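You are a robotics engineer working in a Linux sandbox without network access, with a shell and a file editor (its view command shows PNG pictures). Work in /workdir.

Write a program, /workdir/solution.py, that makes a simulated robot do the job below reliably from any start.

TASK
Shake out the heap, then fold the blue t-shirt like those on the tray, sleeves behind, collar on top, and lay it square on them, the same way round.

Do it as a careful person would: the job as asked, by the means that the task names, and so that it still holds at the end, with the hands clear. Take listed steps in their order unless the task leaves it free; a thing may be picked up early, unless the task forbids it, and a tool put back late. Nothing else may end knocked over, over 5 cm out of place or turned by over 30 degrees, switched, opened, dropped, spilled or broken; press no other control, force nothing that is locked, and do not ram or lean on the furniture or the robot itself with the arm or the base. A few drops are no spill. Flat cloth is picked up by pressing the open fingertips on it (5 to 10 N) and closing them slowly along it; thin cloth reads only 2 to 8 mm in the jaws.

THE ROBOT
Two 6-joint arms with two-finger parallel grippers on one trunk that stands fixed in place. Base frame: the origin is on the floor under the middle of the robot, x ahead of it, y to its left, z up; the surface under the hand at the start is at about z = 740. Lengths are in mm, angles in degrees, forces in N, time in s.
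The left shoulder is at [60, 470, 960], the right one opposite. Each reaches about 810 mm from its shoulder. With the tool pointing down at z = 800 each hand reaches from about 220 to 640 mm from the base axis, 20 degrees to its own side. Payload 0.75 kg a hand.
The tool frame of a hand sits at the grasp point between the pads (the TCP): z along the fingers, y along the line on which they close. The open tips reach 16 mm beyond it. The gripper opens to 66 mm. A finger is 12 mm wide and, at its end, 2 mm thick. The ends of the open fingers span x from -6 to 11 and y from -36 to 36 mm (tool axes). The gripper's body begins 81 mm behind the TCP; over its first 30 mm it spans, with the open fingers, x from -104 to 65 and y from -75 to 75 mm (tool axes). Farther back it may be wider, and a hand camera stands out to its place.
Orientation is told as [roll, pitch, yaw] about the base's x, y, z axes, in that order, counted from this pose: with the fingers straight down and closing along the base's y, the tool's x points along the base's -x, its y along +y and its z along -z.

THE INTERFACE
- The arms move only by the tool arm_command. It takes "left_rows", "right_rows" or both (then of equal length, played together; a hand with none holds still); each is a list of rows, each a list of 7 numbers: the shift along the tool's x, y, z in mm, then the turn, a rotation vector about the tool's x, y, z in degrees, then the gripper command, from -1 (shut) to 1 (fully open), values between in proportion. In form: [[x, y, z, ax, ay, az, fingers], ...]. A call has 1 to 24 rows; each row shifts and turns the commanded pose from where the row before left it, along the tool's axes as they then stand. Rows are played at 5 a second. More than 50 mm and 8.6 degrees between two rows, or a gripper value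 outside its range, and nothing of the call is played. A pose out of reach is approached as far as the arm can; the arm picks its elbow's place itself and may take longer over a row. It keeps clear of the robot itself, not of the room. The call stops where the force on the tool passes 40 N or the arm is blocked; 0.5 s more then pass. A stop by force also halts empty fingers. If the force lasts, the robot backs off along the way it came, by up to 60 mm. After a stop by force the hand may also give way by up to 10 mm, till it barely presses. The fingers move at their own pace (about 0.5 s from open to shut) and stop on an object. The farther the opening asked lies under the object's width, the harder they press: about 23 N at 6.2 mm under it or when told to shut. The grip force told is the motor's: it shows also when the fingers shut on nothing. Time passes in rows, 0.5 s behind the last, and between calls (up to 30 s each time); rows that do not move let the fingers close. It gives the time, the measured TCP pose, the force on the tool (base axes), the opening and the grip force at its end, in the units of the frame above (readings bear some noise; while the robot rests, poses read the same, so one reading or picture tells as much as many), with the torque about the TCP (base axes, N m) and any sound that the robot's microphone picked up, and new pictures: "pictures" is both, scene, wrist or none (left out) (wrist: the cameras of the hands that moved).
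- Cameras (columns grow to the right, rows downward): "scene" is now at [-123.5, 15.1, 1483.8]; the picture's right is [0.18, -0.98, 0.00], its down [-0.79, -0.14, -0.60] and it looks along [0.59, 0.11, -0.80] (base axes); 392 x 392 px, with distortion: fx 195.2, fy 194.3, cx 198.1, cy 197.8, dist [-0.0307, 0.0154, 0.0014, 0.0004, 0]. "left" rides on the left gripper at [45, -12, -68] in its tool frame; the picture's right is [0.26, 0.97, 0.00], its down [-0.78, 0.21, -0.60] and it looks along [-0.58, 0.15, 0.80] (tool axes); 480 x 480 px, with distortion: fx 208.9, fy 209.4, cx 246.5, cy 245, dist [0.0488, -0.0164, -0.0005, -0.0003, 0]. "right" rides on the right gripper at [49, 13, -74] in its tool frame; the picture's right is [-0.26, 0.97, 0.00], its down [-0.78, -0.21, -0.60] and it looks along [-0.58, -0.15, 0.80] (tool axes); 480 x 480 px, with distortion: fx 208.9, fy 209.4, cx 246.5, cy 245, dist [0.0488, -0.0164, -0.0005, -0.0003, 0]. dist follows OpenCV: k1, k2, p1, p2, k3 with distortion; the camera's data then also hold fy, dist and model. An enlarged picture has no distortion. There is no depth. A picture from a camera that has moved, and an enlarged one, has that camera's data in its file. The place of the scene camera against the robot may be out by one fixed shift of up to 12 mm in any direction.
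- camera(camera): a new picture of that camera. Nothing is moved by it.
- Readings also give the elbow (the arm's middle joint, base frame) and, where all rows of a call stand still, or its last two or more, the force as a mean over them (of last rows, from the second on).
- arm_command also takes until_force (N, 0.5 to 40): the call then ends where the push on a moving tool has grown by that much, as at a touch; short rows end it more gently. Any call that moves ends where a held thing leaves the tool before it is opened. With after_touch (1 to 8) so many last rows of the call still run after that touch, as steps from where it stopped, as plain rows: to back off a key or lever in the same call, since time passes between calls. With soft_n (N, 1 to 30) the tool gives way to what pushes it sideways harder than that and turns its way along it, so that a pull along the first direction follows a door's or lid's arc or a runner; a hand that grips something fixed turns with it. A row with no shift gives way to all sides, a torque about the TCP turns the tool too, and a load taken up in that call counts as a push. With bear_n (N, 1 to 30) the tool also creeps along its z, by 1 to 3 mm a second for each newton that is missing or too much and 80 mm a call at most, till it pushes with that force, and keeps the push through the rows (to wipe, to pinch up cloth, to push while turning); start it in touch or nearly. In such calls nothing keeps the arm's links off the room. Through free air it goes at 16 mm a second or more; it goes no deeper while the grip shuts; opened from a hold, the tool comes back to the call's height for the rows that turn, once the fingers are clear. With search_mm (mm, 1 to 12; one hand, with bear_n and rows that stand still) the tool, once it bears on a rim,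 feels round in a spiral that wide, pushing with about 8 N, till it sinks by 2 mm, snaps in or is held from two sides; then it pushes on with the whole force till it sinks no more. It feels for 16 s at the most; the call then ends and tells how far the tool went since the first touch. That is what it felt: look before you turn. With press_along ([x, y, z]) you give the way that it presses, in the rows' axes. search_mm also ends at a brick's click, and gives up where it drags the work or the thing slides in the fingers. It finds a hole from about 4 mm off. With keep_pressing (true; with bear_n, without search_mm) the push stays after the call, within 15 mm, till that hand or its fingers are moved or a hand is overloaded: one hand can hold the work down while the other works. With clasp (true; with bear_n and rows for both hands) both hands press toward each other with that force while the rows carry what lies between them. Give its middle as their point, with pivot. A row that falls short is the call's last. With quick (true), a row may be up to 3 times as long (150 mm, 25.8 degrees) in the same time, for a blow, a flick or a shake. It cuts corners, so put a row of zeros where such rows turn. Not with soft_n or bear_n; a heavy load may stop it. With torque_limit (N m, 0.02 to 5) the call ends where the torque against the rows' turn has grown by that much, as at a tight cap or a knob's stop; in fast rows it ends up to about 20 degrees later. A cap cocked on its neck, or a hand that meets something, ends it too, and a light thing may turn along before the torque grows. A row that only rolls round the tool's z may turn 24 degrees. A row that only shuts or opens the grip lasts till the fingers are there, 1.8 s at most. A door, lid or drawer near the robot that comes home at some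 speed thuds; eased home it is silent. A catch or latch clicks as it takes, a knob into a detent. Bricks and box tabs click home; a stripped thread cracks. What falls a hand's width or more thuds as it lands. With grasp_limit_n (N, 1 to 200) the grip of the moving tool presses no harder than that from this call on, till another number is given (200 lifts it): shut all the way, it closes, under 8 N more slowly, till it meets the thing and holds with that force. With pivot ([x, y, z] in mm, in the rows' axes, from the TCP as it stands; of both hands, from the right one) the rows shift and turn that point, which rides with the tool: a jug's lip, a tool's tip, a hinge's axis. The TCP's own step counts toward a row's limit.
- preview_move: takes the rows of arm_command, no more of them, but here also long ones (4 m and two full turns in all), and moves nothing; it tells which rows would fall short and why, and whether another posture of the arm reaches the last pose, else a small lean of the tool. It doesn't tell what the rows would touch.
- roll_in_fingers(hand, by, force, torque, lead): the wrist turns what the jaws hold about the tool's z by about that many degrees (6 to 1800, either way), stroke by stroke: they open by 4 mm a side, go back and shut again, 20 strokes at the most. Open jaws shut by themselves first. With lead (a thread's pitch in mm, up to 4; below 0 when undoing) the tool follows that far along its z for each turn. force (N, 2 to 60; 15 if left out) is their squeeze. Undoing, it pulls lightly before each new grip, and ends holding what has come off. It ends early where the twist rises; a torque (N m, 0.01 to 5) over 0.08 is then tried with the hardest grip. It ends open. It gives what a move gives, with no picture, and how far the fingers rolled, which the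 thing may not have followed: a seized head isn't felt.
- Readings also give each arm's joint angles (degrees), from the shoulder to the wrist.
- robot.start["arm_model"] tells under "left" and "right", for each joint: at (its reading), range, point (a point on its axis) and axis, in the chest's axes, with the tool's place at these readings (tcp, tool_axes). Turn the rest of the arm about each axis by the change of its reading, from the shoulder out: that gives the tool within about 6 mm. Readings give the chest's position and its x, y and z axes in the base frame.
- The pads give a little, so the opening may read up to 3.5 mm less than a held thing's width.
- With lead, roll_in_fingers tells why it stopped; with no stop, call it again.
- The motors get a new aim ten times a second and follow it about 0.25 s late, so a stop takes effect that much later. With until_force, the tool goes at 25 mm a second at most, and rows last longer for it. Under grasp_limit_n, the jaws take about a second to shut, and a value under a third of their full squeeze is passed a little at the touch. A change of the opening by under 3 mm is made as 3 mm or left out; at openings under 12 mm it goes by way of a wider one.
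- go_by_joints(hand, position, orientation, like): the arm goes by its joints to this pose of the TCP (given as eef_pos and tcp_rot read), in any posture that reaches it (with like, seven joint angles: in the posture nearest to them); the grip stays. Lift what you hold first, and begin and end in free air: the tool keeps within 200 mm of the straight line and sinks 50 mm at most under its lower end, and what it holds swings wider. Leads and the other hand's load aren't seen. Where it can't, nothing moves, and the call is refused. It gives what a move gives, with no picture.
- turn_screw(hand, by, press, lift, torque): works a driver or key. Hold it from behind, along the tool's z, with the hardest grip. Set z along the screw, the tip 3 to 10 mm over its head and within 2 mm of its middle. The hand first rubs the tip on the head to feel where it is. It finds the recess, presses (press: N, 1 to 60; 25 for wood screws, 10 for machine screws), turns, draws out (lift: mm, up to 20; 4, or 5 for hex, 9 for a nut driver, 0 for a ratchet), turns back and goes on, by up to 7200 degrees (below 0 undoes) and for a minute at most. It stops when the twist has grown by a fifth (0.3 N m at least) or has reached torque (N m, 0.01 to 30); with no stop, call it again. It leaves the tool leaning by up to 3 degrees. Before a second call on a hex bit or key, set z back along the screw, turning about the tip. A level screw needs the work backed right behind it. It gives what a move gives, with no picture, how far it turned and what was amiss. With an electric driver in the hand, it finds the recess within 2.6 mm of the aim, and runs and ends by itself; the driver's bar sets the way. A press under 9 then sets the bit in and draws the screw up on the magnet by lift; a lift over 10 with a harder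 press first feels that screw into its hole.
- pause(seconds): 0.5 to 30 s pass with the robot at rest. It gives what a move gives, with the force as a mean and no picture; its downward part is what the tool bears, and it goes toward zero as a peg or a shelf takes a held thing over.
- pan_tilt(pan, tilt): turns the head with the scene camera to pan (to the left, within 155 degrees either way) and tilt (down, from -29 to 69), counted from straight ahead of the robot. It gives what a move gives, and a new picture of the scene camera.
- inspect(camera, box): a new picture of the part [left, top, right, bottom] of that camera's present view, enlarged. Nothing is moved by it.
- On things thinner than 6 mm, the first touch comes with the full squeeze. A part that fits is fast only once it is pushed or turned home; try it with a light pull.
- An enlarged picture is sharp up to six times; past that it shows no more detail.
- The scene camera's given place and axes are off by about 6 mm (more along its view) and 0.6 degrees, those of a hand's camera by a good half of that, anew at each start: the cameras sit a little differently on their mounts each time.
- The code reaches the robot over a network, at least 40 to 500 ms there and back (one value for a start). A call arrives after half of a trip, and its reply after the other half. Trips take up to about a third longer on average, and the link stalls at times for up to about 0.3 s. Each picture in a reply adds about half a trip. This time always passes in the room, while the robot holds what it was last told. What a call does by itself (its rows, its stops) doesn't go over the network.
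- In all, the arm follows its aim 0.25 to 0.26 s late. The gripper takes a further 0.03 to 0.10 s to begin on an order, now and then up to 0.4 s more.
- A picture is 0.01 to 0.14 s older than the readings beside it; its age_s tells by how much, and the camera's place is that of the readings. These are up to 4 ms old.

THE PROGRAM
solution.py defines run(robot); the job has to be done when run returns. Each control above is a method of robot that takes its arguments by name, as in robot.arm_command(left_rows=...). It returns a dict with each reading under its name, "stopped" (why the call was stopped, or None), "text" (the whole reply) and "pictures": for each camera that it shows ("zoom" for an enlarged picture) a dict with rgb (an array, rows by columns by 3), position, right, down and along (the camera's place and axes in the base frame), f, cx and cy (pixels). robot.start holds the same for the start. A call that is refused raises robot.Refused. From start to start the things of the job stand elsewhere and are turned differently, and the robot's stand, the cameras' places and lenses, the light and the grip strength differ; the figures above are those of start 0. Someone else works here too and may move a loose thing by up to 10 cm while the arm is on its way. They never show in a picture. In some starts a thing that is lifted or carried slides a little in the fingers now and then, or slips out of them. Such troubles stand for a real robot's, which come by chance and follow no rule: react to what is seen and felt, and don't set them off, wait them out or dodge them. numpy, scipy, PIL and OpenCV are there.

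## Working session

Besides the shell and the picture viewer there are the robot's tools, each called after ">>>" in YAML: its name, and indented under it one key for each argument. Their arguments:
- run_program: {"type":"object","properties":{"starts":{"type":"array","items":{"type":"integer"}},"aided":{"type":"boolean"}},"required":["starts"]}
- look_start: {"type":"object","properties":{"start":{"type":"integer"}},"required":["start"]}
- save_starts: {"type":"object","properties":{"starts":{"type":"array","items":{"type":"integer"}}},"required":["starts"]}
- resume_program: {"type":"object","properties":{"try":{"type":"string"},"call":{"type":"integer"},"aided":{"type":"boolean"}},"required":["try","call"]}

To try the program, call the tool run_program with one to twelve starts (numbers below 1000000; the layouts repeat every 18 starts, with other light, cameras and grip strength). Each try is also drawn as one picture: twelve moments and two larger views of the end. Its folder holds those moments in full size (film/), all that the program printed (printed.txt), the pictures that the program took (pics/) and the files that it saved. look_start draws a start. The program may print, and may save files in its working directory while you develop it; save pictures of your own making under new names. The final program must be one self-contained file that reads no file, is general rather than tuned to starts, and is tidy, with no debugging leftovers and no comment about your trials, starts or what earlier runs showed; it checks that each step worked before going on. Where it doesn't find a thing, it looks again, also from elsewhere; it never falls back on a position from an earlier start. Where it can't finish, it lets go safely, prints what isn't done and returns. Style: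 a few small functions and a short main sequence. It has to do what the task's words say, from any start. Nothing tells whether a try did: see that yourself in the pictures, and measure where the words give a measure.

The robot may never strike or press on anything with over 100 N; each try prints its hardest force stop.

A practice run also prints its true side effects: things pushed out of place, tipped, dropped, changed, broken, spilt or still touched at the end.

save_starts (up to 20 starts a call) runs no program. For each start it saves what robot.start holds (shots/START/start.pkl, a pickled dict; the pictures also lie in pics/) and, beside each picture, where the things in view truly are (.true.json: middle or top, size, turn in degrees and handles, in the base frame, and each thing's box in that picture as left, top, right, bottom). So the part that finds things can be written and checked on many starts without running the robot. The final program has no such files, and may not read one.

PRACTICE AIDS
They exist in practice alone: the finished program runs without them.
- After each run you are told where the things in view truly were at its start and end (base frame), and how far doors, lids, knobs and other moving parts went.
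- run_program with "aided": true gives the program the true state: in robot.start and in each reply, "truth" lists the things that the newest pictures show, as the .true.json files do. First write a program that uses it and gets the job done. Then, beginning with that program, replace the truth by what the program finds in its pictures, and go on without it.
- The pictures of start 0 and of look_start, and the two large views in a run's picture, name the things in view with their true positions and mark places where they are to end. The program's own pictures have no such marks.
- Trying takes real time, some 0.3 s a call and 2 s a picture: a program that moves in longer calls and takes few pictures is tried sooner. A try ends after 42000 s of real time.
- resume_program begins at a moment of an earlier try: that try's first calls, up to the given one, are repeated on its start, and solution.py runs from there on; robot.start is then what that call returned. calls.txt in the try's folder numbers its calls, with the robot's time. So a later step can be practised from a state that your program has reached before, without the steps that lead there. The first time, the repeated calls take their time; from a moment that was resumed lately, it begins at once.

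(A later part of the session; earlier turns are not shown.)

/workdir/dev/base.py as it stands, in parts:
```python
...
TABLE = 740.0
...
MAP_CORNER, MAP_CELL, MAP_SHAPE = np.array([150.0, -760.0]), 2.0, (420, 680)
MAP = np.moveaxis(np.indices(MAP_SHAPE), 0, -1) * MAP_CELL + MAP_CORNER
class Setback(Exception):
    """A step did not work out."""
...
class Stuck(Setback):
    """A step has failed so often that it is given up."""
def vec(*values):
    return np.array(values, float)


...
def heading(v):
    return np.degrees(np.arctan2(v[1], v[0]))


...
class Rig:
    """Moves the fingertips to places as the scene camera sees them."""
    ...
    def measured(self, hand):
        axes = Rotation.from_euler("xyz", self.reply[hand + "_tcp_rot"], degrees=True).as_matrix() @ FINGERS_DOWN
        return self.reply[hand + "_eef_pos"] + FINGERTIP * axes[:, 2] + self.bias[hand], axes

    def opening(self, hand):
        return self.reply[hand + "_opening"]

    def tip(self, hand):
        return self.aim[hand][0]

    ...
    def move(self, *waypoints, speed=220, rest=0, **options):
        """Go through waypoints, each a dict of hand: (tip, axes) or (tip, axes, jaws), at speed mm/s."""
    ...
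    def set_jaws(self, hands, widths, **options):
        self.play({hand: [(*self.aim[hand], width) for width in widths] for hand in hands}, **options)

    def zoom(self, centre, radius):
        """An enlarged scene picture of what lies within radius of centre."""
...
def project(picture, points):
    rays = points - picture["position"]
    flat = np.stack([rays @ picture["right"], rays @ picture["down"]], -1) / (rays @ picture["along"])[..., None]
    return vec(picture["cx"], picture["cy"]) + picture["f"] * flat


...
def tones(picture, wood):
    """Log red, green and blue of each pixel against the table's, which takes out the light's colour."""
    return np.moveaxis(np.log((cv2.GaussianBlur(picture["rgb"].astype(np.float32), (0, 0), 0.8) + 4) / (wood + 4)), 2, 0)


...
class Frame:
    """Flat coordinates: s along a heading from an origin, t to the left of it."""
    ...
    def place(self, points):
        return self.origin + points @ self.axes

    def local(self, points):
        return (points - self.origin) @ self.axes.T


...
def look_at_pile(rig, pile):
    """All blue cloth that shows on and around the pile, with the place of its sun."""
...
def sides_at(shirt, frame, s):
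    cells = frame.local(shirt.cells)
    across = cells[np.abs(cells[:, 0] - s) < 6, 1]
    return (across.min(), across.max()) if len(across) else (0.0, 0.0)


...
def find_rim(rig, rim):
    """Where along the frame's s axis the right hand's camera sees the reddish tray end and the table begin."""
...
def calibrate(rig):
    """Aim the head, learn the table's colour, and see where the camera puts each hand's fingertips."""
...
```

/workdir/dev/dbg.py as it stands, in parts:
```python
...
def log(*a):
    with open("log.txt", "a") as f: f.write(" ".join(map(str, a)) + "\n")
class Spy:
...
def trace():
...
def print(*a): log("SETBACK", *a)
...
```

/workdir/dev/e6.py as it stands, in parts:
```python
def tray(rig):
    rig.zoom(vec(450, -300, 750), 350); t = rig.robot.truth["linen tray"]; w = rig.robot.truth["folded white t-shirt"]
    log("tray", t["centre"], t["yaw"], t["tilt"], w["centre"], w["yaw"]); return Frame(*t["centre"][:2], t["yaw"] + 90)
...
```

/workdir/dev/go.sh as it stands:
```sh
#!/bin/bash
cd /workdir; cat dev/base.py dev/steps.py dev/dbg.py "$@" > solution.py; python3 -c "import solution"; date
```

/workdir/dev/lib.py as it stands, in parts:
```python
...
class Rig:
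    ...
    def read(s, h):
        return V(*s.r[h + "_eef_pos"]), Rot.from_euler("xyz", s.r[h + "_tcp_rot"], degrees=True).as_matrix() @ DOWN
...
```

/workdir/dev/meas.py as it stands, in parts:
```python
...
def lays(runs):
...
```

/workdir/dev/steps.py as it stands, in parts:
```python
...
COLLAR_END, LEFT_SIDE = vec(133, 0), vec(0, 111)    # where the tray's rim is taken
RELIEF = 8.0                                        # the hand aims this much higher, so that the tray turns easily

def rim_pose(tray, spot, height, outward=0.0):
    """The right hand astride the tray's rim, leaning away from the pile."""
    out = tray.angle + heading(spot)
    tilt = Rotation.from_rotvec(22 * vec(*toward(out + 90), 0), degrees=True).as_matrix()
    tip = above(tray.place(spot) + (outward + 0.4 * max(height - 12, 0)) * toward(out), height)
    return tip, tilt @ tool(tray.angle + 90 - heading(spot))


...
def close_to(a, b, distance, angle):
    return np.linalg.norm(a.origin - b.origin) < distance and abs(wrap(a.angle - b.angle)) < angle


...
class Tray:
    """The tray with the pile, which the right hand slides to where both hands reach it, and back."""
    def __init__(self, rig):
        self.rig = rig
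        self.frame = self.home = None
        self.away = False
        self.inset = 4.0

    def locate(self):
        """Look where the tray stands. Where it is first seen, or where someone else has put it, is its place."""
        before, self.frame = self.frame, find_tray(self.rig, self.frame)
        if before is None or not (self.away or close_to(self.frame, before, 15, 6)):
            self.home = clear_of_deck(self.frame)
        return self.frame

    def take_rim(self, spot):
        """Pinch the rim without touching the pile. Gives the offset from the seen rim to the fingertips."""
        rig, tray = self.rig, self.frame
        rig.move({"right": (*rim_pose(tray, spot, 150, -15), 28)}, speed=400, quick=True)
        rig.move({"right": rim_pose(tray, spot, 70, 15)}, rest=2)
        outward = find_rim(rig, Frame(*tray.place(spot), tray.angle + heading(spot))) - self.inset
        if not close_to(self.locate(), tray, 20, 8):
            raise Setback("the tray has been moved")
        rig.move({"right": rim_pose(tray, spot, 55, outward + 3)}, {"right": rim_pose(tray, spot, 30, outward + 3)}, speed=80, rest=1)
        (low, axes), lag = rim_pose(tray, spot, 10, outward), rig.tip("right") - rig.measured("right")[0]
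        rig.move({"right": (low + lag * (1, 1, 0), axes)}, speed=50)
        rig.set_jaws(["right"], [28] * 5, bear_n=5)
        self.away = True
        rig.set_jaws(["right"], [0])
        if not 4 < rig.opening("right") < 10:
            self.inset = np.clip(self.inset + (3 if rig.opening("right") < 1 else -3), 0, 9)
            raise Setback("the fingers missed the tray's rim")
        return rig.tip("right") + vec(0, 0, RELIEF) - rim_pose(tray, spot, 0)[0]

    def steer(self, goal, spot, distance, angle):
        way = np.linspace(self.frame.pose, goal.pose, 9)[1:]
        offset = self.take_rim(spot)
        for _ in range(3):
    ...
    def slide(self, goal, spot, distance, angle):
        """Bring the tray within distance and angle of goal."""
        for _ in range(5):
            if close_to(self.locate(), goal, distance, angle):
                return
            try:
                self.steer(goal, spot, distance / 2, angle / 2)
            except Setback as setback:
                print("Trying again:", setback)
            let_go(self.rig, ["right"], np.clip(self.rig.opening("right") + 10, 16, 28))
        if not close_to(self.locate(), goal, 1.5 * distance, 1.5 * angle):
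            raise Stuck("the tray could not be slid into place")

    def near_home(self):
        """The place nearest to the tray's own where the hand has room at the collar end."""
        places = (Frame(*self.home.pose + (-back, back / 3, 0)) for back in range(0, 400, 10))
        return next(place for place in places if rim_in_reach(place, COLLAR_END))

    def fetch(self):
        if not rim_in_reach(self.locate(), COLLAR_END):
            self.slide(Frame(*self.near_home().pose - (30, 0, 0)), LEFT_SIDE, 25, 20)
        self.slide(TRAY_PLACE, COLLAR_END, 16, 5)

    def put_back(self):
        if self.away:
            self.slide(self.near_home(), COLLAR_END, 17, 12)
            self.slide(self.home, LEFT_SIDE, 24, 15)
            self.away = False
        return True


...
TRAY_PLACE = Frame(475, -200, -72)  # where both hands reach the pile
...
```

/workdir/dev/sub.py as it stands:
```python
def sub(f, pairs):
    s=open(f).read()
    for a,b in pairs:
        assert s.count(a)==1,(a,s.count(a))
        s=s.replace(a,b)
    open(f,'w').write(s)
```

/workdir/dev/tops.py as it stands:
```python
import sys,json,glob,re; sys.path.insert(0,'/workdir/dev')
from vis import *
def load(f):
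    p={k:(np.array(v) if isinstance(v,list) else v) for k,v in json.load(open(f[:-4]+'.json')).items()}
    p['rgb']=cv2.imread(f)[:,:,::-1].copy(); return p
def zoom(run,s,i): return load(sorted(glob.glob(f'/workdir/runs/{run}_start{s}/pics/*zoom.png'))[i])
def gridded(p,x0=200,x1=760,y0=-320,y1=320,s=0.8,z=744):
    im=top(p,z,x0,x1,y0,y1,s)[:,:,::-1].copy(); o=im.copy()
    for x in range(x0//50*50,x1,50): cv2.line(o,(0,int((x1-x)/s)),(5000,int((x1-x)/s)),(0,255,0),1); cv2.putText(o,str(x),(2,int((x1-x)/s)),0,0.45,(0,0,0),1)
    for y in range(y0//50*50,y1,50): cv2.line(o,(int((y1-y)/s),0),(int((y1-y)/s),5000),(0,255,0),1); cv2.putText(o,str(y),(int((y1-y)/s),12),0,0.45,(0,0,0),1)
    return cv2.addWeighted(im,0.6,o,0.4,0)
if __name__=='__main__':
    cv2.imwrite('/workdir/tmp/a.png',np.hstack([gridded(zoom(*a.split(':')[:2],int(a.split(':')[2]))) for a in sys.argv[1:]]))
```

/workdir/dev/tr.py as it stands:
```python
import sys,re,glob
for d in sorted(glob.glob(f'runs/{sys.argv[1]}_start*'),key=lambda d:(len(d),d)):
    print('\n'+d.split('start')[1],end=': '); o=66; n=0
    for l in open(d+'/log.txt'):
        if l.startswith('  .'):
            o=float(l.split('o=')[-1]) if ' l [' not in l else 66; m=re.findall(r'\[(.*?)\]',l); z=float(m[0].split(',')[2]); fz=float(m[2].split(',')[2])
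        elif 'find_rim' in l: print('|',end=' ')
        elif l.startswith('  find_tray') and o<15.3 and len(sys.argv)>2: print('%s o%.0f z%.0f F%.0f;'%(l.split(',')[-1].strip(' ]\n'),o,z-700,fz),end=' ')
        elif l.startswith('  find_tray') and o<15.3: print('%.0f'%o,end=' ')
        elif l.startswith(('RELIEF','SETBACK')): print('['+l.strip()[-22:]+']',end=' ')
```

```bash
cd /workdir && cat dev/sub.py && python3 - <<'E'
import sys; sys.path.insert(0,'dev')
from sub import sub
sub('dev/steps.py', [
('RELIEF = 8.0 ', 'RELIEF = 3.0 '),
('self.inset = 4.0', 'self.inset = 3.0'),
('''        rig, tray = self.rig, self.frame
        rig.move({"right": (*rim_pose(tray, spot, 150, -15), 28)}, speed=400, quick=True)
        rig.move({"right": rim_pose(tray, spot, 70, 15)}, rest=2)
        outward = find_rim(rig, Frame(*tray.place(spot), tray.angle + heading(spot))) - self.inset
        if not close_to(self.locate(), tray, 20, 8):
            raise Setback("the tray has been moved")
        rig.move({"right": rim_pose(tray, spot, 55, outward + 3)}, {"right": rim_pose(tray, spot, 30, outward + 3)}, speed=80, rest=1)
        (low, axes), lag = rim_pose(tray, spot, 10, outward), rig.tip("right") - rig.measured("right")[0]
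        rig.move({"right": (low + lag * (1, 1, 0), axes)}, speed=50)
        rig.set_jaws(["right"], [28] * 5, bear_n=5)
        self.away = True
        rig.set_jaws(["right"], [0])
        if not 4 < rig.opening("right") < 10:
            self.inset = np.clip(self.inset + (3 if rig.opening("right") < 1 else -3), 0, 9)
''', '''        rig, tray = self.rig, self.frame
        rim = Frame(*tray.place(spot), tray.angle + heading(spot))
        rig.move({"right": (*rim_pose(tray, spot, 150, -15), 28)}, speed=400, quick=True)
        rig.move({"right": rim_pose(tray, spot, 70, 15)}, rest=2)
        outward = find_rim(rig, rim)
        if not close_to(self.locate(), tray, 20, 8):
            raise Setback("the tray has been moved")
        rig.move({"right": rim_pose(tray, spot, 55, outward)}, {"right": rim_pose(tray, spot, 30, outward)}, speed=80, rest=2)
        low, axes = rim_pose(tray, spot, 10, find_rim(rig, rim) - self.inset)
        lag = rig.tip("right") - rig.measured("right")[0]
        rig.move({"right": (low + lag * (1, 1, 0), axes)}, speed=50)
        rig.set_jaws(["right"], [28] * 5, bear_n=5)
        if rig.tip("right")[2] > TABLE + 13:
            self.inset = max(self.inset - 5, -5)
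            raise Setback("the fingers came down on top of the tray's rim")
        self.away = True
        rig.set_jaws(["right"], [0])
        if not 4 < rig.opening("right") < 10:
            self.inset = np.clip(self.inset + (3 if rig.opening("right") < 1 else -3), -5, 9)
'''),
('''        """Bring the tray within distance and angle of goal."""''','''        """Try to bring the tray within distance and angle of goal."""'''),
('''        if not close_to(self.locate(), goal, 1.5 * distance, 1.5 * angle):
            raise Stuck("the tray could not be slid into place")
''','''
    def confirm(self, goal, distance, angle):
        if not close_to(self.locate(), goal, distance, angle):
            raise Stuck("the tray could not be slid into place")
'''),
('''        self.slide(TRAY_PLACE, COLLAR_END, 16, 5)
''','''        self.slide(TRAY_PLACE, COLLAR_END, 16, 5)
        self.confirm(TRAY_PLACE, 28, 9)
'''),
('''            self.slide(self.home, LEFT_SIDE, 24, 15)
''','''            self.confirm(self.near_home(), 70, 30)
            self.slide(self.home, LEFT_SIDE, 22, 15)
            self.confirm(self.home, 35, 24)
'''),
])
E
cat > dev/e20.py <<'E'
def run(robot):
    rig = Rig(Spy(robot)); trace(); calibrate(rig); tray = Tray(rig); tray.locate()
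    for _ in range(2):
        log("RELIEF", RELIEF)
        try: tray.fetch(); tray.put_back()
        except Setback as e: log("SETBACK", e)
E
cat > dev/rimz.py <<'E'
import sys,re,glob
for run in sys.argv[1:]:
  for d in sorted(glob.glob(f'runs/{run}_start*'),key=lambda d:(len(d),d)):
    L=open(d+'/log.txt').read().split('\n'); out=[]; e=[]; st=0
    for l in L:
        if l.startswith('  find_rim'): e.append(float(l.split()[-1]))
        elif l.startswith('  .') and 'bear' in l and e:
            m=re.findall(r'\[(.*?)\]',l); z=float(m[0].split(',')[2]); roll=float(m[1].split(',')[0]); yaw=float(m[1].split(',')[2])
            kind='S' if roll<-10 else ('P' if yaw<35 else 'H')
            out.append(kind+''.join(f'{x:+.0f}' for x in e[-2:])+f':z{z-755:.0f}'); e=[]; st=1
        elif l.startswith('  .') and st: out[-1]+=',o%.0f'%float(l.split('o=')[-1]); st=0
        elif l.startswith('SETBACK'): out.append('!'+l[-12:].replace(' ','_')); st=0
        elif l.startswith('RELIEF'): out.append('|')
    print(d[5:],' '.join(out))
E
bash dev/go.sh dev/e20.py
```

```text
def sub(f, pairs):
    s=open(f).read()
    for a,b in pairs:
        assert s.count(a)==1,(a,s.count(a))
        s=s.replace(a,b)
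    open(f,'w').write(s)
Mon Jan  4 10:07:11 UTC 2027
```

>>> run_program:
  starts: [44,28,26,19,48,47,41,16]
  aided: true

```text
start 44: the program ran to its end; ended at 199 s after 200 calls; force stops 0; side effects: none; picture: runs/031_start44/film.png
truly, at the start (base frame, mm): blue t-shirt middle [412.0, 107.0, 774.0], its own corners (two of the hem, then the upper outer ends) [[345.0, 62.0, 741.0], [403.0, 106.0, 741.0], [501.0, 42.0, 741.0], [327.0, 148.0, 741.0]], the middle of its top edge [500.0, 128.0, 748.0], 20% lying open
truly, at the end (base frame, mm): blue t-shirt middle [412.0, 107.0, 774.0], its own corners (two of the hem, then the upper outer ends) [[345.0, 62.0, 741.0], [403.0, 106.0, 741.0], [501.0, 42.0, 741.0], [327.0, 148.0, 741.0]], the middle of its top edge [500.0, 128.0, 748.0], 20% lying open; folded white t-shirt middle [347.0, -415.0, 776.0], turned -90.0 degrees; folded yellow t-shirt middle [357.0, -417.0, 755.0], turned -92.0 degrees; linen tray middle [351.0, -409.0, 746.0], turned -91.0 degrees

start 28: the program ran to its end; ended at 91 s after 106 calls; force stops 0; side effects: none; picture: runs/031_start28/film.png
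truly, at the start (base frame, mm): blue t-shirt middle [455.0, 83.0, 774.0], its own corners (two of the hem, then the upper outer ends) [[379.0, 60.0, 741.0], [447.0, 85.0, 741.0], [523.0, -3.0, 741.0], [386.0, 146.0, 741.0]], the middle of its top edge [546.0, 79.0, 748.0], 20% lying open
truly, at the end (base frame, mm): blue t-shirt middle [455.0, 83.0, 774.0], its own corners (two of the hem, then the upper outer ends) [[379.0, 60.0, 741.0], [447.0, 85.0, 741.0], [523.0, -3.0, 741.0], [386.0, 146.0, 741.0]], the middle of its top edge [546.0, 79.0, 748.0], 20% lying open; folded white t-shirt middle [465.0, -453.0, 776.0], turned -97.0 degrees; folded yellow t-shirt middle [475.0, -454.0, 755.0], turned -100.0 degrees; linen tray middle [469.0, -449.0, 746.0], turned -99.0 degrees

start 26: the program ran to its end; ended at 154 s after 166 calls; force stops 0; side effects: none; picture: runs/031_start26/film.png
truly, at the start (base frame, mm): blue t-shirt middle [412.0, 107.0, 774.0], its own corners (two of the hem, then the upper outer ends) [[345.0, 62.0, 741.0], [403.0, 106.0, 741.0], [501.0, 42.0, 741.0], [327.0, 148.0, 741.0]], the middle of its top edge [500.0, 128.0, 748.0], 20% lying open; folded white t-shirt middle [360.0, -421.0, 776.0], turned -86.0 degrees; folded yellow t-shirt middle [370.0, -419.0, 755.0], turned -89.0 degrees; linen tray middle [365.0, -416.0, 746.0], turned -88.0 degrees
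truly, at the end (base frame, mm): blue t-shirt middle [412.0, 107.0, 774.0], its own corners (two of the hem, then the upper outer ends) [[345.0, 62.0, 741.0], [403.0, 106.0, 741.0], [501.0, 42.0, 741.0], [327.0, 148.0, 741.0]], the middle of its top edge [500.0, 128.0, 748.0], 20% lying open; folded white t-shirt middle [356.0, -406.0, 776.0], turned -92.0 degrees; folded yellow t-shirt middle [366.0, -408.0, 755.0], turned -94.0 degrees; linen tray middle [360.0, -400.0, 746.0], turned -93.0 degrees

start 19: the program ran to its end; ended at 101 s after 90 calls; force stops 0; side effects: none; picture: runs/031_start19/film.png
truly, at the start (base frame, mm): blue t-shirt middle [443.0, -81.0, 774.0], its own corners (two of the hem, then the upper outer ends) [[365.0, -66.0, 741.0], [436.0, -76.0, 741.0], [462.0, -190.0, 741.0], [412.0, 7.0, 741.0]], the middle of its top edge [521.0, -128.0, 748.0], 20% lying open
truly, at the end (base frame, mm): blue t-shirt middle [474.0, 2.0, 771.0], its own corners (two of the hem, then the upper outer ends) [[385.0, -57.0, 741.0], [463.0, -39.0, 742.0], [569.0, -42.0, 741.0], [398.0, 23.0, 741.0]], the middle of its top edge [574.0, 22.0, 750.0], 18% lying open; folded white t-shirt middle [449.0, -546.0, 776.0], turned -71.0 degrees; folded yellow t-shirt middle [456.0, -540.0, 755.0], turned -74.0 degrees; linen tray middle [451.0, -540.0, 746.0], turned -73.0 degrees

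start 48: the program ran to its end; ended at 112 s after 119 calls; force stops 0; side effects: none; picture: runs/031_start48/film.png
truly, at the start (base frame, mm): blue t-shirt middle [325.0, -31.0, 774.0], its own corners (two of the hem, then the upper outer ends) [[245.0, -35.0, 741.0], [317.0, -27.0, 741.0], [369.0, -132.0, 741.0], [274.0, 47.0, 741.0]], the middle of its top edge [412.0, -58.0, 748.0], 20% lying open
truly, at the end (base frame, mm): blue t-shirt middle [322.0, -22.0, 773.0], its own corners (two of the hem, then the upper outer ends) [[245.0, -35.0, 741.0], [316.0, -22.0, 743.0], [370.0, -83.0, 742.0], [272.0, 48.0, 741.0]], the middle of its top edge [409.0, -50.0, 749.0], 18% lying open; folded white t-shirt middle [475.0, -518.0, 776.0], turned -83.0 degrees; folded yellow t-shirt middle [486.0, -512.0, 755.0], turned -86.0 degrees; linen tray middle [480.0, -513.0, 746.0], turned -84.0 degrees

start 47: the program ran to its end; ended at 138 s after 118 calls; force stops 0; side effects: none; picture: runs/031_start47/film.png
truly, at the start (base frame, mm): blue t-shirt middle [424.0, -12.0, 774.0], its own corners (two of the hem, then the upper outer ends) [[359.0, -58.0, 741.0], [415.0, -13.0, 741.0], [515.0, -74.0, 741.0], [339.0, 27.0, 741.0]], the middle of its top edge [512.0, 11.0, 748.0], 20% lying open
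truly, at the end (base frame, mm): blue t-shirt middle [424.0, -10.0, 774.0], its own corners (two of the hem, then the upper outer ends) [[359.0, -58.0, 741.0], [415.0, -13.0, 741.0], [518.0, -54.0, 746.0], [339.0, 27.0, 741.0]], the middle of its top edge [512.0, 11.0, 748.0], 19% lying open; folded white t-shirt middle [450.0, -557.0, 776.0], turned -91.0 degrees; folded yellow t-shirt middle [461.0, -559.0, 755.0], turned -94.0 degrees; linen tray middle [455.0, -552.0, 746.0], turned -93.0 degrees

start 41: the program ran to its end; ended at 120 s after 132 calls; force stops 0; side effects: none; picture: runs/031_start41/film.png
truly, at the start (base frame, mm): blue t-shirt middle [372.0, 30.0, 774.0], its own corners (two of the hem, then the upper outer ends) [[293.0, 18.0, 741.0], [364.0, 33.0, 741.0], [427.0, -65.0, 741.0], [313.0, 103.0, 741.0]], the middle of its top edge [461.0, 13.0, 748.0], 20% lying open; folded white t-shirt middle [395.0, -456.0, 776.0], turned -77.0 degrees; folded yellow t-shirt middle [406.0, -444.0, 755.0], turned -80.0 degrees; linen tray middle [399.0, -450.0, 746.0], turned -79.0 degrees
truly, at the end (base frame, mm): blue t-shirt middle [372.0, 30.0, 774.0], its own corners (two of the hem, then the upper outer ends) [[293.0, 18.0, 741.0], [364.0, 33.0, 741.0], [430.0, -63.0, 741.0], [313.0, 103.0, 741.0]], the middle of its top edge [461.0, 13.0, 748.0], 20% lying open; folded white t-shirt middle [390.0, -445.0, 776.0], turned -83.0 degrees; folded yellow t-shirt middle [402.0, -437.0, 755.0], turned -85.0 degrees; linen tray middle [396.0, -439.0, 746.0], turned -84.0 degrees

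start 16: the program ran to its end; ended at 214 s after 201 calls; force stops 0; side effects: none; picture: runs/031_start16/film.png
truly, at the start (base frame, mm): blue t-shirt middle [446.0, 97.0, 774.0], its own corners (two of the hem, then the upper outer ends) [[367.0, 106.0, 741.0], [439.0, 102.0, 741.0], [473.0, -10.0, 741.0], [409.0, 183.0, 741.0]], the middle of its top edge [527.0, 56.0, 748.0], 20% lying open
truly, at the end (base frame, mm): blue t-shirt middle [446.0, 97.0, 774.0], its own corners (two of the hem, then the upper outer ends) [[367.0, 106.0, 741.0], [439.0, 102.0, 741.0], [473.0, -10.0, 741.0], [409.0, 183.0, 741.0]], the middle of its top edge [527.0, 56.0, 748.0], 20% lying open; folded white t-shirt middle [436.0, -390.0, 776.0], turned -58.0 degrees; folded yellow t-shirt middle [441.0, -385.0, 755.0], turned -60.0 degrees; linen tray middle [439.0, -383.0, 746.0], turned -59.0 degrees
```

```bash
cd /workdir && python3 dev/rimz.py 031; python3 dev/tr.py 031 v
```

```text
031_start16 | H+3+3:z4,o6 P+5+2:z3,o7 P+4+2:z3,o6 P+5+2:z3,o7 P+5+2:z3,o7 P+5+3:z3,o7 H+2+2:z4,o6 | H+3+3:z4,o6 P+4+1:z3,o7 H+0+0:z3,o6
031_start19 | H-4-7:z4,o7 P-2+2:z10,o6 | H-4-6:z4,o6 P-3+1:z10,o6
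031_start26 | H-8-5:z6,o7 P+0-4:z2,o6 H-9-8:z5,o6 | H-9-6:z6,o6 P-1-5:z2,o7 H-10-11:z4,o6 H-9-8:z5,o6 H-10-8:z5,o6
031_start28 | S+10+8:z3,o7 H-2-1:z5,o6 P-7-2:z9,o7 | H-4-3:z4,o6 P-8-3:z9,o6
031_start41 | H-11-8:z8,o6 P-5-6:z5,o7 H-12-9:z8,o6 | H-12-9:z8,o6 P-6-7:z5,o6 H-13-9:z8,o6
031_start44 | H-1+0:z6,o7 P-1-5:z1,o7 H-1-3:z4,o7 H-1-1:z5,o7 H-2-1:z6,o7 | H-1+0:z6,o7 P-1-5:z2,o7 H-2-3:z4,o7 H-2-1:z5,o7 H-2-1:z6,o7
031_start47 | S+6+4:z4,o7 H-2-2:z6,o6 P+6+8:z9,o6 | S+6+4:z4,o7 H-1-1:z5,o6 P+6+9:z9,o6
031_start48 | S+21+20:z3,o7 H+9+9:z5,o6 P-8-4:z8,o6 | H+8+7:z3,o6 P-8-5:z8,o6 S+20+18:z4,o8

16: [RELIEF 3.0] | | -59 o9 z57 F3; -65 o10 z57 F5; -65 o12 z58 F4; | | -65 o8 z55 F7; -65 o9 z56 F7; -65 o11 z56 F6; | | -65 o7 z57 F6; -65 o9 z58 F3; -65 o10 z58 F3; | | -66 o8 z56 F7; -66 o9 z56 F6; -66 o10 z56 F4; | | -66 o7 z56 F6; -66 o8 z57 F6; -66 o10 z57 F6; | | -1 o11 z59 F6; 7 o12 z60 F6; | | 10 o8 z58 F9; 18 o10 z60 F4; 26 o9 z60 F7; [RELIEF 3.0] | | -61 o8 z57 F2; -71 o9 z57 F4; | | -9 o13 z59 F8; | | 6 o9 z59 F4; 31 o7 z59 F4; 31 o6 z59 F11; 
19: [RELIEF 3.0] | | -65 o6 z64 F12; -72 o6 z64 F10; | | 19 o6 z61 F-1; 17 o6 z62 F1; [RELIEF 3.0] | | -65 o6 z64 F11; -71 o6 z64 F10; -71 o6 z64 F9; | | 19 o6 z60 F-0; 17 o6 z61 F-1; 
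26: [RELIEF 3.0] | | -58 o10 z55 F4; -65 o11 z55 F2; -72 o11 z56 F1; | | -26 o11 z62 F10; -14 o11 z63 F12; -14 o14 z64 F14; | | -8 o7 z60 F7; -8 o9 z60 F8; -3 o11 z62 F8; [RELIEF 3.0] | | -67 o8 z56 F3; -71 o8 z56 F2; | | -24 o11 z60 F9; | | -19 o9 z62 F6; -8 o10 z62 F7; -8 o12 z64 F12; | | -6 o7 z60 F6; -5 o8 z61 F9; -5 o10 z61 F10; | | -6 o7 z60 F6; -5 o8 z61 F7; -2 o10 z62 F6; 
28: [RELIEF 3.0] | | -7 o7 z56 F4; -9 o7 z57 F7; | | -68 o6 z63 F8; -73 o6 z63 F7; | | -13 o6 z60 F7; -11 o6 z59 F5; [RELIEF 3.0] | | -69 o6 z63 F10; -72 o6 z63 F11; | | -9 o6 z61 F3; -10 o5 z61 F0; 
41: [RELIEF 3.0] | | -63 o8 z59 F2; -73 o8 z59 F2; -74 o8 z59 F0; | | -12 o10 z63 F8; -3 o10 z63 F7; -1 o12 z64 F9; | | 3 o6 z62 F5; 3 o8 z62 F7; 5 o9 z63 F5; [RELIEF 3.0] | | -65 o8 z58 F4; -71 o8 z59 F2; | | -13 o10 z63 F8; -4 o10 z64 F8; -1 o13 z64 F9; | | 3 o6 z62 F6; 2 o8 z62 F7; 5 o9 z63 F6; 
44: [RELIEF 3.0] | | -61 o9 z56 F2; -68 o10 z56 F0; -68 o11 z56 F2; | | -29 o12 z60 F10; | | -24 o10 z61 F5; -13 o11 z62 F8; -13 o14 z62 F12; | | -7 o7 z60 F9; -7 o9 z60 F11; -7 o11 z61 F6; | | -7 o7 z60 F6; -5 o8 z60 F7; -2 o9 z61 F5; [RELIEF 3.0] | | -59 o10 z56 F3; -69 o10 z56 F1; -71 o10 z57 F1; | | -30 o12 z60 F10; | | -25 o11 z61 F6; -15 o11 z61 F7; | | -9 o7 z60 F11; -9 o10 z60 F12; -9 o13 z60 F8; | | -9 o7 z60 F7; -10 o10 z61 F5; -2 o10 z62 F6; 
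47: [RELIEF 3.0] | | 0 o7 z57 F3; -3 o7 z57 F4; | | -71 o6 z64 F9; -72 o6 z64 F8; | | -3 o5 z60 F3; [RELIEF 3.0] | | 0 o6 z58 F2; | | -70 o6 z64 F8; -72 o6 z64 F7; | | -2 o5 z61 F4; 
48: [RELIEF 3.0] | | 7 o7 z57 F4; 3 o7 z57 F4; | | -69 o6 z62 F10; -73 o6 z62 F6; | | 4 o5 z60 F2; 3 o5 z60 F4; [RELIEF 3.0] | | -69 o6 z62 F11; -72 o6 z62 F8; | | 4 o5 z60 F-1; | | 6 o7 z57 F8; 
```

```bash
cd /workdir && grep -v "^#" runs/031_start16/log.txt | sed -n 16,66p | cut -c1-120
```

```text
  .15 t=14.5  r [562.0, -309.4, 767.5] [15.6, -0.1, 113.3] F[0.8, 1.3, 2.5] J[-1, 89, -95] o=27.8
  .16 t=16.2 bear r [560.9, -310.9, 758.8] [15.2, -0.1, 113.3] F[7.4, 3.9, 10.0] J[-1, 87, -95] o=26.9
  .17 t=17.3  r [560.4, -311.3, 758.8] [15.3, -0.2, 113.7] F[9.2, 3.4, 10.7] J[-1, 87, -95] o=5.5
  .18 t=21.4  r [516.9, -333.1, 756.9] [22.0, -0.3, 19.2] F[7.3, 0.3, 2.7] J[26, 58, -27] o=8.9
  find_tray F[452, -215, -59]
  .20 t=23.0  r [510.6, -323.7, 757.1] [22.1, -0.1, 7.5] F[7.5, -0.5, 5.1] J[29, 51, -18] o=10.1
  find_tray F[458, -198, -65]
  .22 t=24.4  r [510.3, -323.7, 758.0] [22.0, -0.4, 0.3] F[8.5, 1.2, 3.8] J[31, 46, -13] o=12.0
  find_tray F[458, -199, -65]
  .24 t=26.6  r [509.9, -323.5, 758.1] [22.1, -0.8, 0.8] F[-1.7, -0.5, -0.3] J[31, 46, -14] o=21.8
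  .25 t=28.1  r [499.8, -346.1, 868.8] [21.8, 2.1, -0.8] F[-0.8, 0.3, -4.3] J[25, 62, -5] o=21.8
  .26 t=29.6  r [322.3, -481.1, 1056.7] [0.7, 0.3, 0.1] F[3.8, 0.4, 1.9] J[1, 89, -3] o=65.8
  find_tray F[458, -199, -65]
  .28 t=31.4  r [526.9, -364.1, 894.4] [22.0, 1.1, 24.7] F[-8.3, -0.1, -1.7] J[20, 81, -25] o=27.8
  .29 t=32.9  r [532.5, -360.9, 818.2] [21.9, 0.2, 24.7] F[1.4, -1.3, 3.1] J[22, 71, -29] o=27.8
  find_rim 5.0
  find_tray F[459, -199, -65]
  .32 t=35.3  r [521.1, -340.6, 780.0] [21.9, 0.2, 24.7] F[1.0, 0.6, 3.2] J[23, 64, -29] o=27.8
  find_rim 2.0
  .34 t=36.9  r [515.9, -322.3, 759.7] [21.9, 0.0, 25.2] F[1.0, -0.1, 2.4] J[24, 61, -29] o=27.8
  .35 t=38.5 bear r [515.9, -322.5, 757.8] [21.9, 0.0, 25.1] F[-3.6, -2.9, 10.3] J[24, 61, -29] o=27.4
  .36 t=39.6  r [515.1, -321.5, 755.3] [22.2, 0.1, 25.1] F[-3.8, -2.4, 8.1] J[24, 61, -30] o=7.0
  .37 t=41.9  r [515.0, -321.8, 755.4] [22.1, 0.3, 19.7] F[4.6, -0.1, 6.9] J[26, 58, -26] o=7.9
  find_tray F[459, -199, -65]
  .39 t=43.1  r [514.7, -322.3, 755.9] [22.4, -0.2, 13.2] F[4.4, 2.9, 6.6] J[28, 54, -22] o=9.4
  find_tray F[459, -199, -65]
  .41 t=44.3  r [514.5, -322.6, 756.2] [22.5, -0.2, 7.3] F[6.0, 3.2, 5.5] J[29, 51, -18] o=10.8
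  find_tray F[459, -199, -65]
  .43 t=46.4  r [514.3, -321.3, 756.9] [22.7, -0.4, 7.7] F[-2.1, 0.6, 1.1] J[30, 51, -18] o=20.4
  .44 t=47.9  r [511.1, -355.8, 865.4] [22.7, 0.6, 8.0] F[-0.1, 0.2, -4.4] J[25, 66, -14] o=20.6
  .45 t=49.4  r [325.9, -486.5, 1050.5] [1.0, -0.8, 2.9] F[5.2, -0.6, 1.8] J[1, 87, -8] o=66.0
  find_tray F[459, -199, -65]
  .47 t=51.2  r [522.9, -360.2, 889.4] [21.9, -0.2, 27.3] F[-8.1, -1.4, -0.2] J[21, 79, -28] o=28.1
  .48 t=52.6  r [529.9, -359.1, 813.9] [21.8, -1.1, 27.5] F[1.8, -0.7, 3.3] J[22, 70, -32] o=28.1
  find_rim 4.0
  find_tray F[460, -200, -65]
  .51 t=55.1  r [517.6, -332.8, 778.4] [21.7, -1.2, 27.6] F[1.0, 0.5, 2.6] J[24, 63, -32] o=28.1
  find_rim 2.0
  .53 t=56.7  r [514.5, -325.3, 758.4] [21.9, -0.7, 27.5] F[-4.2, -1.7, 3.7] J[24, 61, -32] o=27.8
  .54 t=58.3 bear r [514.7, -325.4, 758.1] [21.9, -0.7, 27.5] F[-5.2, -3.3, 9.1] J[24, 61, -32] o=27.6
  .55 t=59.6  r [515.7, -323.4, 756.9] [22.2, -1.2, 27.4] F[-2.3, -2.1, 7.8] J[25, 61, -32] o=6.2
  .56 t=62.0  r [515.5, -323.9, 757.1] [22.3, -0.6, 19.8] F[6.4, -0.2, 5.7] J[26, 58, -27] o=7.2
  find_tray F[460, -201, -65]
  .58 t=63.2  r [514.9, -324.3, 757.9] [22.2, -1.0, 13.1] F[8.4, 1.4, 2.9] J[28, 53, -23] o=8.6
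  find_tray F[460, -201, -65]
  .60 t=64.4  r [513.9, -324.9, 758.0] [22.6, -1.3, 6.2] F[8.4, 2.7, 2.9] J[30, 49, -18] o=10.1
  find_tray F[461, -201, -65]
  .62 t=66.7  r [512.5, -325.1, 758.3] [22.5, -1.3, 6.5] F[-3.7, 0.1, 0.3] J[30, 49, -19] o=20.2
  .63 t=68.1  r [507.3, -353.8, 867.0] [22.5, 1.4, 4.8] F[-0.2, 0.2, -4.2] J[25, 65, -11] o=20.2
  .64 t=69.6  r [320.6, -475.5, 1060.3] [1.0, -0.2, 0.2] F[5.6, 0.1, 2.4] J[1, 89, -2] o=65.5
  find_tray F[461, -201, -66]
```

```bash
cd /workdir && python3 - <<'E'
import sys; sys.path.insert(0,'dev')
from sub import sub
sub('dev/steps.py', [
('RELIEF = 3.0 ', 'RELIEF = 4.0 '),
('self.slide(TRAY_PLACE, COLLAR_END, 16, 5)','self.slide(TRAY_PLACE, COLLAR_END, 22, 8)'),
('self.confirm(TRAY_PLACE, 28, 9)','self.confirm(TRAY_PLACE, 35, 13)'),
])
E
cat dev/fin2.py dev/notch.py dev/meas.py dev/bey.py; rm -f tmp/a.png; python3 dev/fin2.py 029 36,37,38,41,43,44,45,47,48,51,52,53 -2
```

```text
"""fin2.py run starts [k]: top view of k-th look_at_pile in the program's pile frame (start may be s@k or run:s@k)"""
import sys; sys.path.insert(0,'/workdir/dev')
from base import *
from tops import load
import re,glob
run=sys.argv[1]; ims=[]
for s in sys.argv[2].split(','):
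    k=int(s.split('@')[1]) if '@' in s else int(sys.argv[3]) if len(sys.argv)>3 else -1; name=s; s=s.split('@')[0]
    d=f'runs/{run}_start{s}' if ':' not in s else 'runs/%s_start%s'%tuple(s.split(':'))
    L=open(d+'/log.txt').read(); st=eval(re.search("STATE (.*)",L).group(1)); fs=sorted(glob.glob(d+'/pics/*zoom.png'),key=lambda f:(len(f),f))
    Z=[l for l in L.split('\n') if re.search(r'zoom\d+ ',l)]; off=max(0,len(fs)-len(Z)); Z=[l for l in Z if re.search(r'zoom\d+ look_at_pile',l)]
    if not -len(Z)<=k<len(Z): continue
    l=Z[k]; i=int(re.search(r'zoom(\d+)',l).group(1)); p=load(fs[i+off]); p['position']=p['position']-st['shift']
    f=Frame(*np.array(eval(re.findall(r'find_pile F(.*)',L[:L.index(l+'\n')])[-1]))+(0,0,float(sys.argv[4]) if len(sys.argv)>4 else 2))
    S,Tt=np.meshgrid(np.arange(165,-165,-1.),np.arange(150,-150,-1.),indexing='ij'); px=project(p,np.dstack([f.place(np.dstack([S,Tt])),S*0+799])).astype(np.float32)
    im=cv2.remap(p['rgb'][:,:,::-1].copy(),px[...,0],px[...,1],cv2.INTER_LINEAR); cv2.rectangle(im,(150-94,165-114),(150+94,165+114),(0,0,255),1)
    cv2.putText(im,name,(4,16),0,0.6,(0,255,255),2); ims.append(im)
n=min(6,len(ims))
while len(ims)%n: ims.append(ims[0]*0)
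cv2.imwrite('tmp/a.png',np.vstack([np.hstack(ims[i:i+n]) for i in range(0,len(ims),n)]))
import sys; sys.path.insert(0,'/workdir/dev')
from meas import *
out=[]
for name,pile,rigs in lays(sys.argv[1]):
    for k,rig in enumerate(rigs[:-1] if int(name[:3])>=29 else rigs):
        try: sh=look_at_pile(rig,pile)
        except Setback: continue
        if sh.sun is None: print("nosun",name,k); continue
        p=rig.zoom(); rim=pile.local(sh.rim); side=rim[(rim[:,1]>60)&(rim[:,0]>-85)&(rim[:,0]<75)]
        H=cv2.convexHull(rim[rim[:,1]>60].astype(np.float32)); notch=max(cv2.pointPolygonTest(H,tuple(map(float,q)),True) for q in side)
        red,green,blue=tones(p,rig.wood); px=project(p,np.dstack([MAP,np.full(MAP_SHAPE,805.)])).astype(np.float32)
        R_,G,B=(cv2.remap(c.astype(np.float32),px[...,0],px[...,1],cv2.INTER_LINEAR) for c in (red,green,blue))
        sun=largest((B-R_<-0.35+0.45)&(R_>-0.2)&(np.linalg.norm(MAP-sh.sun,axis=-1)<45)); ev=np.sqrt(np.linalg.eigvalsh(np.cov(np.argwhere(sun).T*2.)))*4
        loc=pile.local(MAP); rel=loc-pile.local(sh.sun); reg=(sh.depths>12)&(loc[...,1]>-15)&(rel[...,0]<65)&(np.linalg.norm(rel,axis=-1)>40)&(rel[...,0]>-10)
        g=ndimage.gaussian_gradient_magnitude(G,2)/2
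        out.append((name[1:]+'@'+str(k),notch,ev[0],np.percentile(g[reg],97)*1000,np.ptp(np.percentile(ndimage.gaussian_filter(G,2)[reg],[3,97]))*100))
for i,n,sg in ((1,'notch',-1),(2,'sun',1),(3,'grad',-1),(4,'range',-1)):
    o=sorted(out,key=lambda r:sg*r[i]); print(n,len(o),'median %.0f'%o[len(o)//2][i],*['%s=%.0f'%(r[0],r[i]) for r in o[:16]])
import sys; sys.path.insert(0,'/workdir/dev')
from shear import *
class R: pass
def lays(runs):
  for d in sum([sorted(glob.glob(f'runs/{r}_start*'),key=lambda d:(len(d),d)) for r in runs.split(',')],[]):
    L=open(d+'/log.txt').read(); st=eval(re.search("STATE (.*)",L).group(1)); fs=sorted(glob.glob(d+'/pics/*zoom.png'),key=lambda f:(len(f),f)); wood=np.array(st['wood'])
    for m in re.finditer('STEP lift_by_side.*F(.*)',L):
        pre=L[:m.start()]; rest=L[m.end():].split('STEP lift_by_side')[0]
        pile=Frame(*np.array(eval(re.findall(r'find_pile F(.*)',pre)[-1]))); out=[]
        for z in re.findall(r'zoom(\d+) look_at_pile',rest):
            p=load(fs[int(z)]); p['position']=p['position']-st['shift']; rig=R(); rig.wood=wood; rig.zoom=lambda *a,p=p:p; out.append(rig)
        yield d[5:].replace('_start',':'),pile,out
if __name__=='__main__':
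  for name,pile,rigs in lays(sys.argv[1]):
    o=[]
    for rig in rigs:
        sh=look_at_pile(rig,pile); s,t=pile.local(sh.cells).T; sun=pile.local(sh.sun)
        o.append('L%d R%d neck%d tip%d sun%d,%d r%d'%(s[t>78].min(),s[t<-78].min(initial=0),s[np.abs(t)<20].max(),s[np.abs(t)<60].max(),*sun,t.min()))
    print(name,' | '.join(o))
import sys; sys.path.insert(0,'/workdir/dev')
from meas import *
for name,pile,rigs in lays(sys.argv[1]):
    k=-2 if int(name[:3])>=29 else -1
    if len(rigs)<2: continue
    sh=look_at_pile(rigs[k],pile); c=pile.local(sh.cells); print(name[1:],np.round([*c.min(0),*c.max(0)]).astype(int).tolist(),end=' ')
```

View /workdir/tmp/a.png

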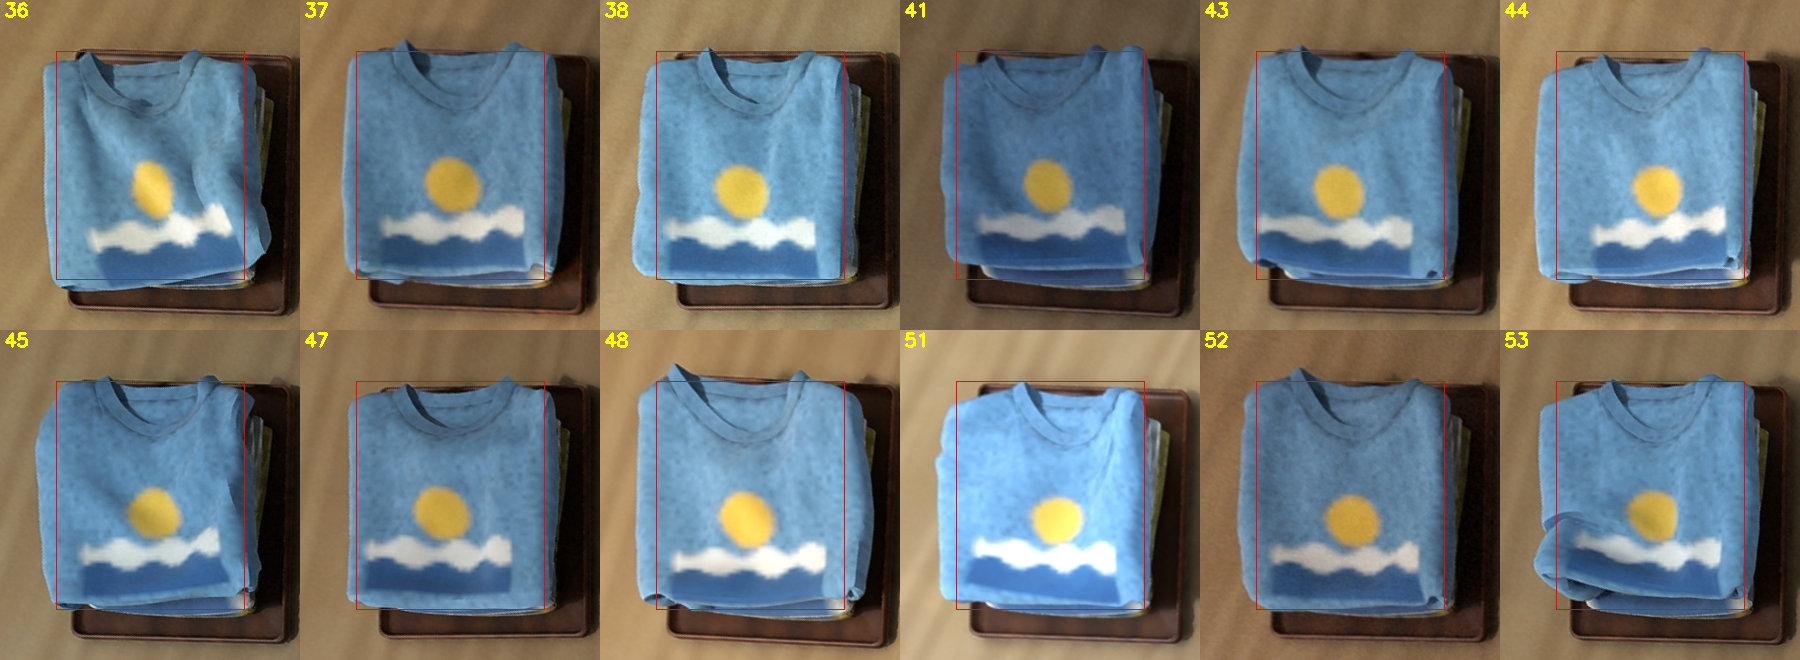

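```bash
cd /workdir && cat > dev/notch.py <<'E'
import sys; sys.path.insert(0,'/workdir/dev')
from meas import *
out=[]
for name,pile,rigs in lays(sys.argv[1]):
    for k,rig in enumerate(rigs[:-1] if int(name[:3])>=29 else rigs):
        try: sh=look_at_pile(rig,pile)
        except Setback: continue
        if sh.sun is None: print("nosun",name,k); continue
        edge=vec(*[sides_at(sh,pile,s)[1] for s in range(-100,81,4)])
        notch=np.max(ndimage.grey_closing(edge,15,mode='constant',cval=0)-edge)
        s,t=pile.local(sh.cells).T
        e2=vec(*[t[np.abs(s-x)<2].max(initial=0) for x in range(-100,81,4)])
        n2=max(np.max((e2[2*w:]+e2[:-2*w])/2-e2[w:-w]) for w in (5,))
        e3=np.where(e2>60,e2,np.nan); n3=np.nanmax((e3[10:]+e3[:-10])/2-e3[5:-5])
        # fold end profile
        f=vec(*[s[np.abs(t-x)<3].min(initial=0) for x in range(-20,91,10)])
        out.append((name[1:]+'@'+str(k),notch,n3,f.max()+114.5,np.ptp(f)))
for i,n,sg in ((1,'notch',-1),(2,'chord',-1),(3,'foldshort',-1),(4,'foldptp',-1)):
    o=sorted(out,key=lambda r:sg*r[i]); print(n,len(o),'median %.0f'%o[len(o)//2][i],*['%s=%.1f'%(r[0],r[i]) for r in o[:18]])
E
python3 dev/notch.py 026,027,028,029
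```

```text
nosun 029:36 1
nosun 029:36 2
notch 114 median 1 28:35@0=10.0 27:23@1=9.2 27:23@0=7.8 29:48@0=6.3 28:23@2=5.8 28:23@1=5.4 29:53@0=4.8 28:26@0=4.1 28:19@1=4.1 28:19@2=4.1 29:53@1=3.6 29:37@0=2.9 29:38@0=2.8 27:35@0=2.8 27:35@1=2.2 28:35@1=2.1 28:18@0=1.8 27:18@1=1.7
chord 114 median 2 28:35@0=11.8 27:23@0=9.7 28:19@1=9.5 28:19@2=9.5 27:23@1=8.0 29:53@0=7.6 29:48@0=7.3 29:53@1=6.3 28:18@0=5.1 29:37@0=5.1 28:26@0=5.0 28:23@2=4.6 28:23@0=4.4 28:35@2=4.1 27:35@0=4.1 28:19@0=4.1 28:23@1=3.9 28:35@1=3.9
foldshort 114 median 20 26:2@0=114.5 26:11@0=114.5 27:23@0=114.5 27:27@0=114.5 28:26@0=114.5 29:37@0=114.5 29:38@0=114.5 29:41@0=114.5 29:47@0=114.5 29:47@1=114.5 28:28@1=113.3 29:36@0=112.8 29:48@0=112.8 28:0@1=112.1 28:28@0=112.0 27:35@0=111.9 26:1@0=110.5 28:26@1=109.5
foldptp 114 median 27 27:18@0=139.8 27:35@0=130.4 26:2@0=129.2 29:36@0=126.9 26:1@0=125.8 29:47@0=124.6 28:0@1=124.0 29:37@0=124.0 26:11@0=122.2 27:27@0=121.8 28:0@0=120.8 29:41@0=120.7 28:16@0=120.1 28:26@0=120.1 29:48@0=119.7 29:47@1=119.5 27:23@0=119.2 28:28@1=118.7
```

```bash
cd /workdir && cat > dev/notch.py <<'E'
import sys; sys.path.insert(0,'/workdir/dev')
from meas import *
out=[]
for name,pile,rigs in lays(sys.argv[1]):
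    for k,rig in enumerate(rigs[:-1] if int(name[:3])>=29 else rigs):
        try: sh=look_at_pile(rig,pile)
        except Setback: continue
        if sh.sun is None: continue
        s,t=pile.local(sh.cells).T
        e2=vec(*[t[np.abs(s-x)<2].max(initial=0) for x in range(-100,81,4)])
        e3=np.where(e2>60,e2,np.nan); n3=np.nanmax((e3[10:]+e3[:-10])/2-e3[5:-5])
        p=rig.zoom(); red,green,blue=tones(p,rig.wood); px=project(p,np.dstack([MAP,np.full(MAP_SHAPE,805.)])).astype(np.float32)
        G=cv2.remap(green.astype(np.float32),px[...,0],px[...,1],cv2.INTER_LINEAR)
        loc=pile.local(MAP); reg=(sh.depths>5)&(loc[...,1]>45)&(loc[...,0]>-65)&(loc[...,0]<45)&(np.linalg.norm(MAP-sh.sun,axis=-1)>40)
        bh=ndimage.grey_closing(G,7)-G
        out.append((name[1:]+'@'+str(k),n3,(bh[reg]>0.2).sum()*4,(bh[reg]>0.12).sum()*4))
for i,n,sg in ((1,'chord',-1),(2,'crease.2',-1),(3,'crease.12',-1)):
    o=sorted(out,key=lambda r:sg*r[i]); print(n,len(o),'median %.0f'%o[len(o)//2][i],*['%s=%.0f'%(r[0],r[i]) for r in o[:18]])
E
python3 dev/notch.py 026,027,028,029; rm -f tmp/a.png; python3 dev/fin2.py 029 028:35@0,027:23@0,028:19@1,029:53@0,029:48@0,028:18@0,029:37@0,028:26@0,028:23@2,028:23@0,027:35@0,028:19@0
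```

```text
chord 114 median 2 28:35@0=12 27:23@0=10 28:19@1=9 28:19@2=9 27:23@1=8 29:53@0=8 29:48@0=7 29:53@1=6 28:18@0=5 29:37@0=5 28:26@0=5 28:23@2=5 28:23@0=4 28:35@2=4 27:35@0=4 28:19@0=4 28:23@1=4 28:35@1=4
crease.2 114 median 0 28:16@1=468 29:36@0=412 28:16@2=224 28:26@0=148 29:53@1=96 27:23@1=92 29:53@0=80 27:23@0=72 28:19@1=28 28:35@0=24 26:1@0=20 28:19@0=20 28:19@2=12 26:1@1=4 26:2@0=0 26:2@1=0 26:4@0=0 26:4@1=0
crease.12 114 median 4 28:26@0=612 28:16@1=584 29:36@0=464 28:16@2=404 29:53@0=372 29:53@1=304 28:35@0=244 28:22@1=164 28:19@2=152 28:19@1=148 28:22@0=144 26:1@0=136 27:23@1=136 27:18@0=132 27:23@0=124 27:18@1=112 26:13@0=96 26:1@1=76
```

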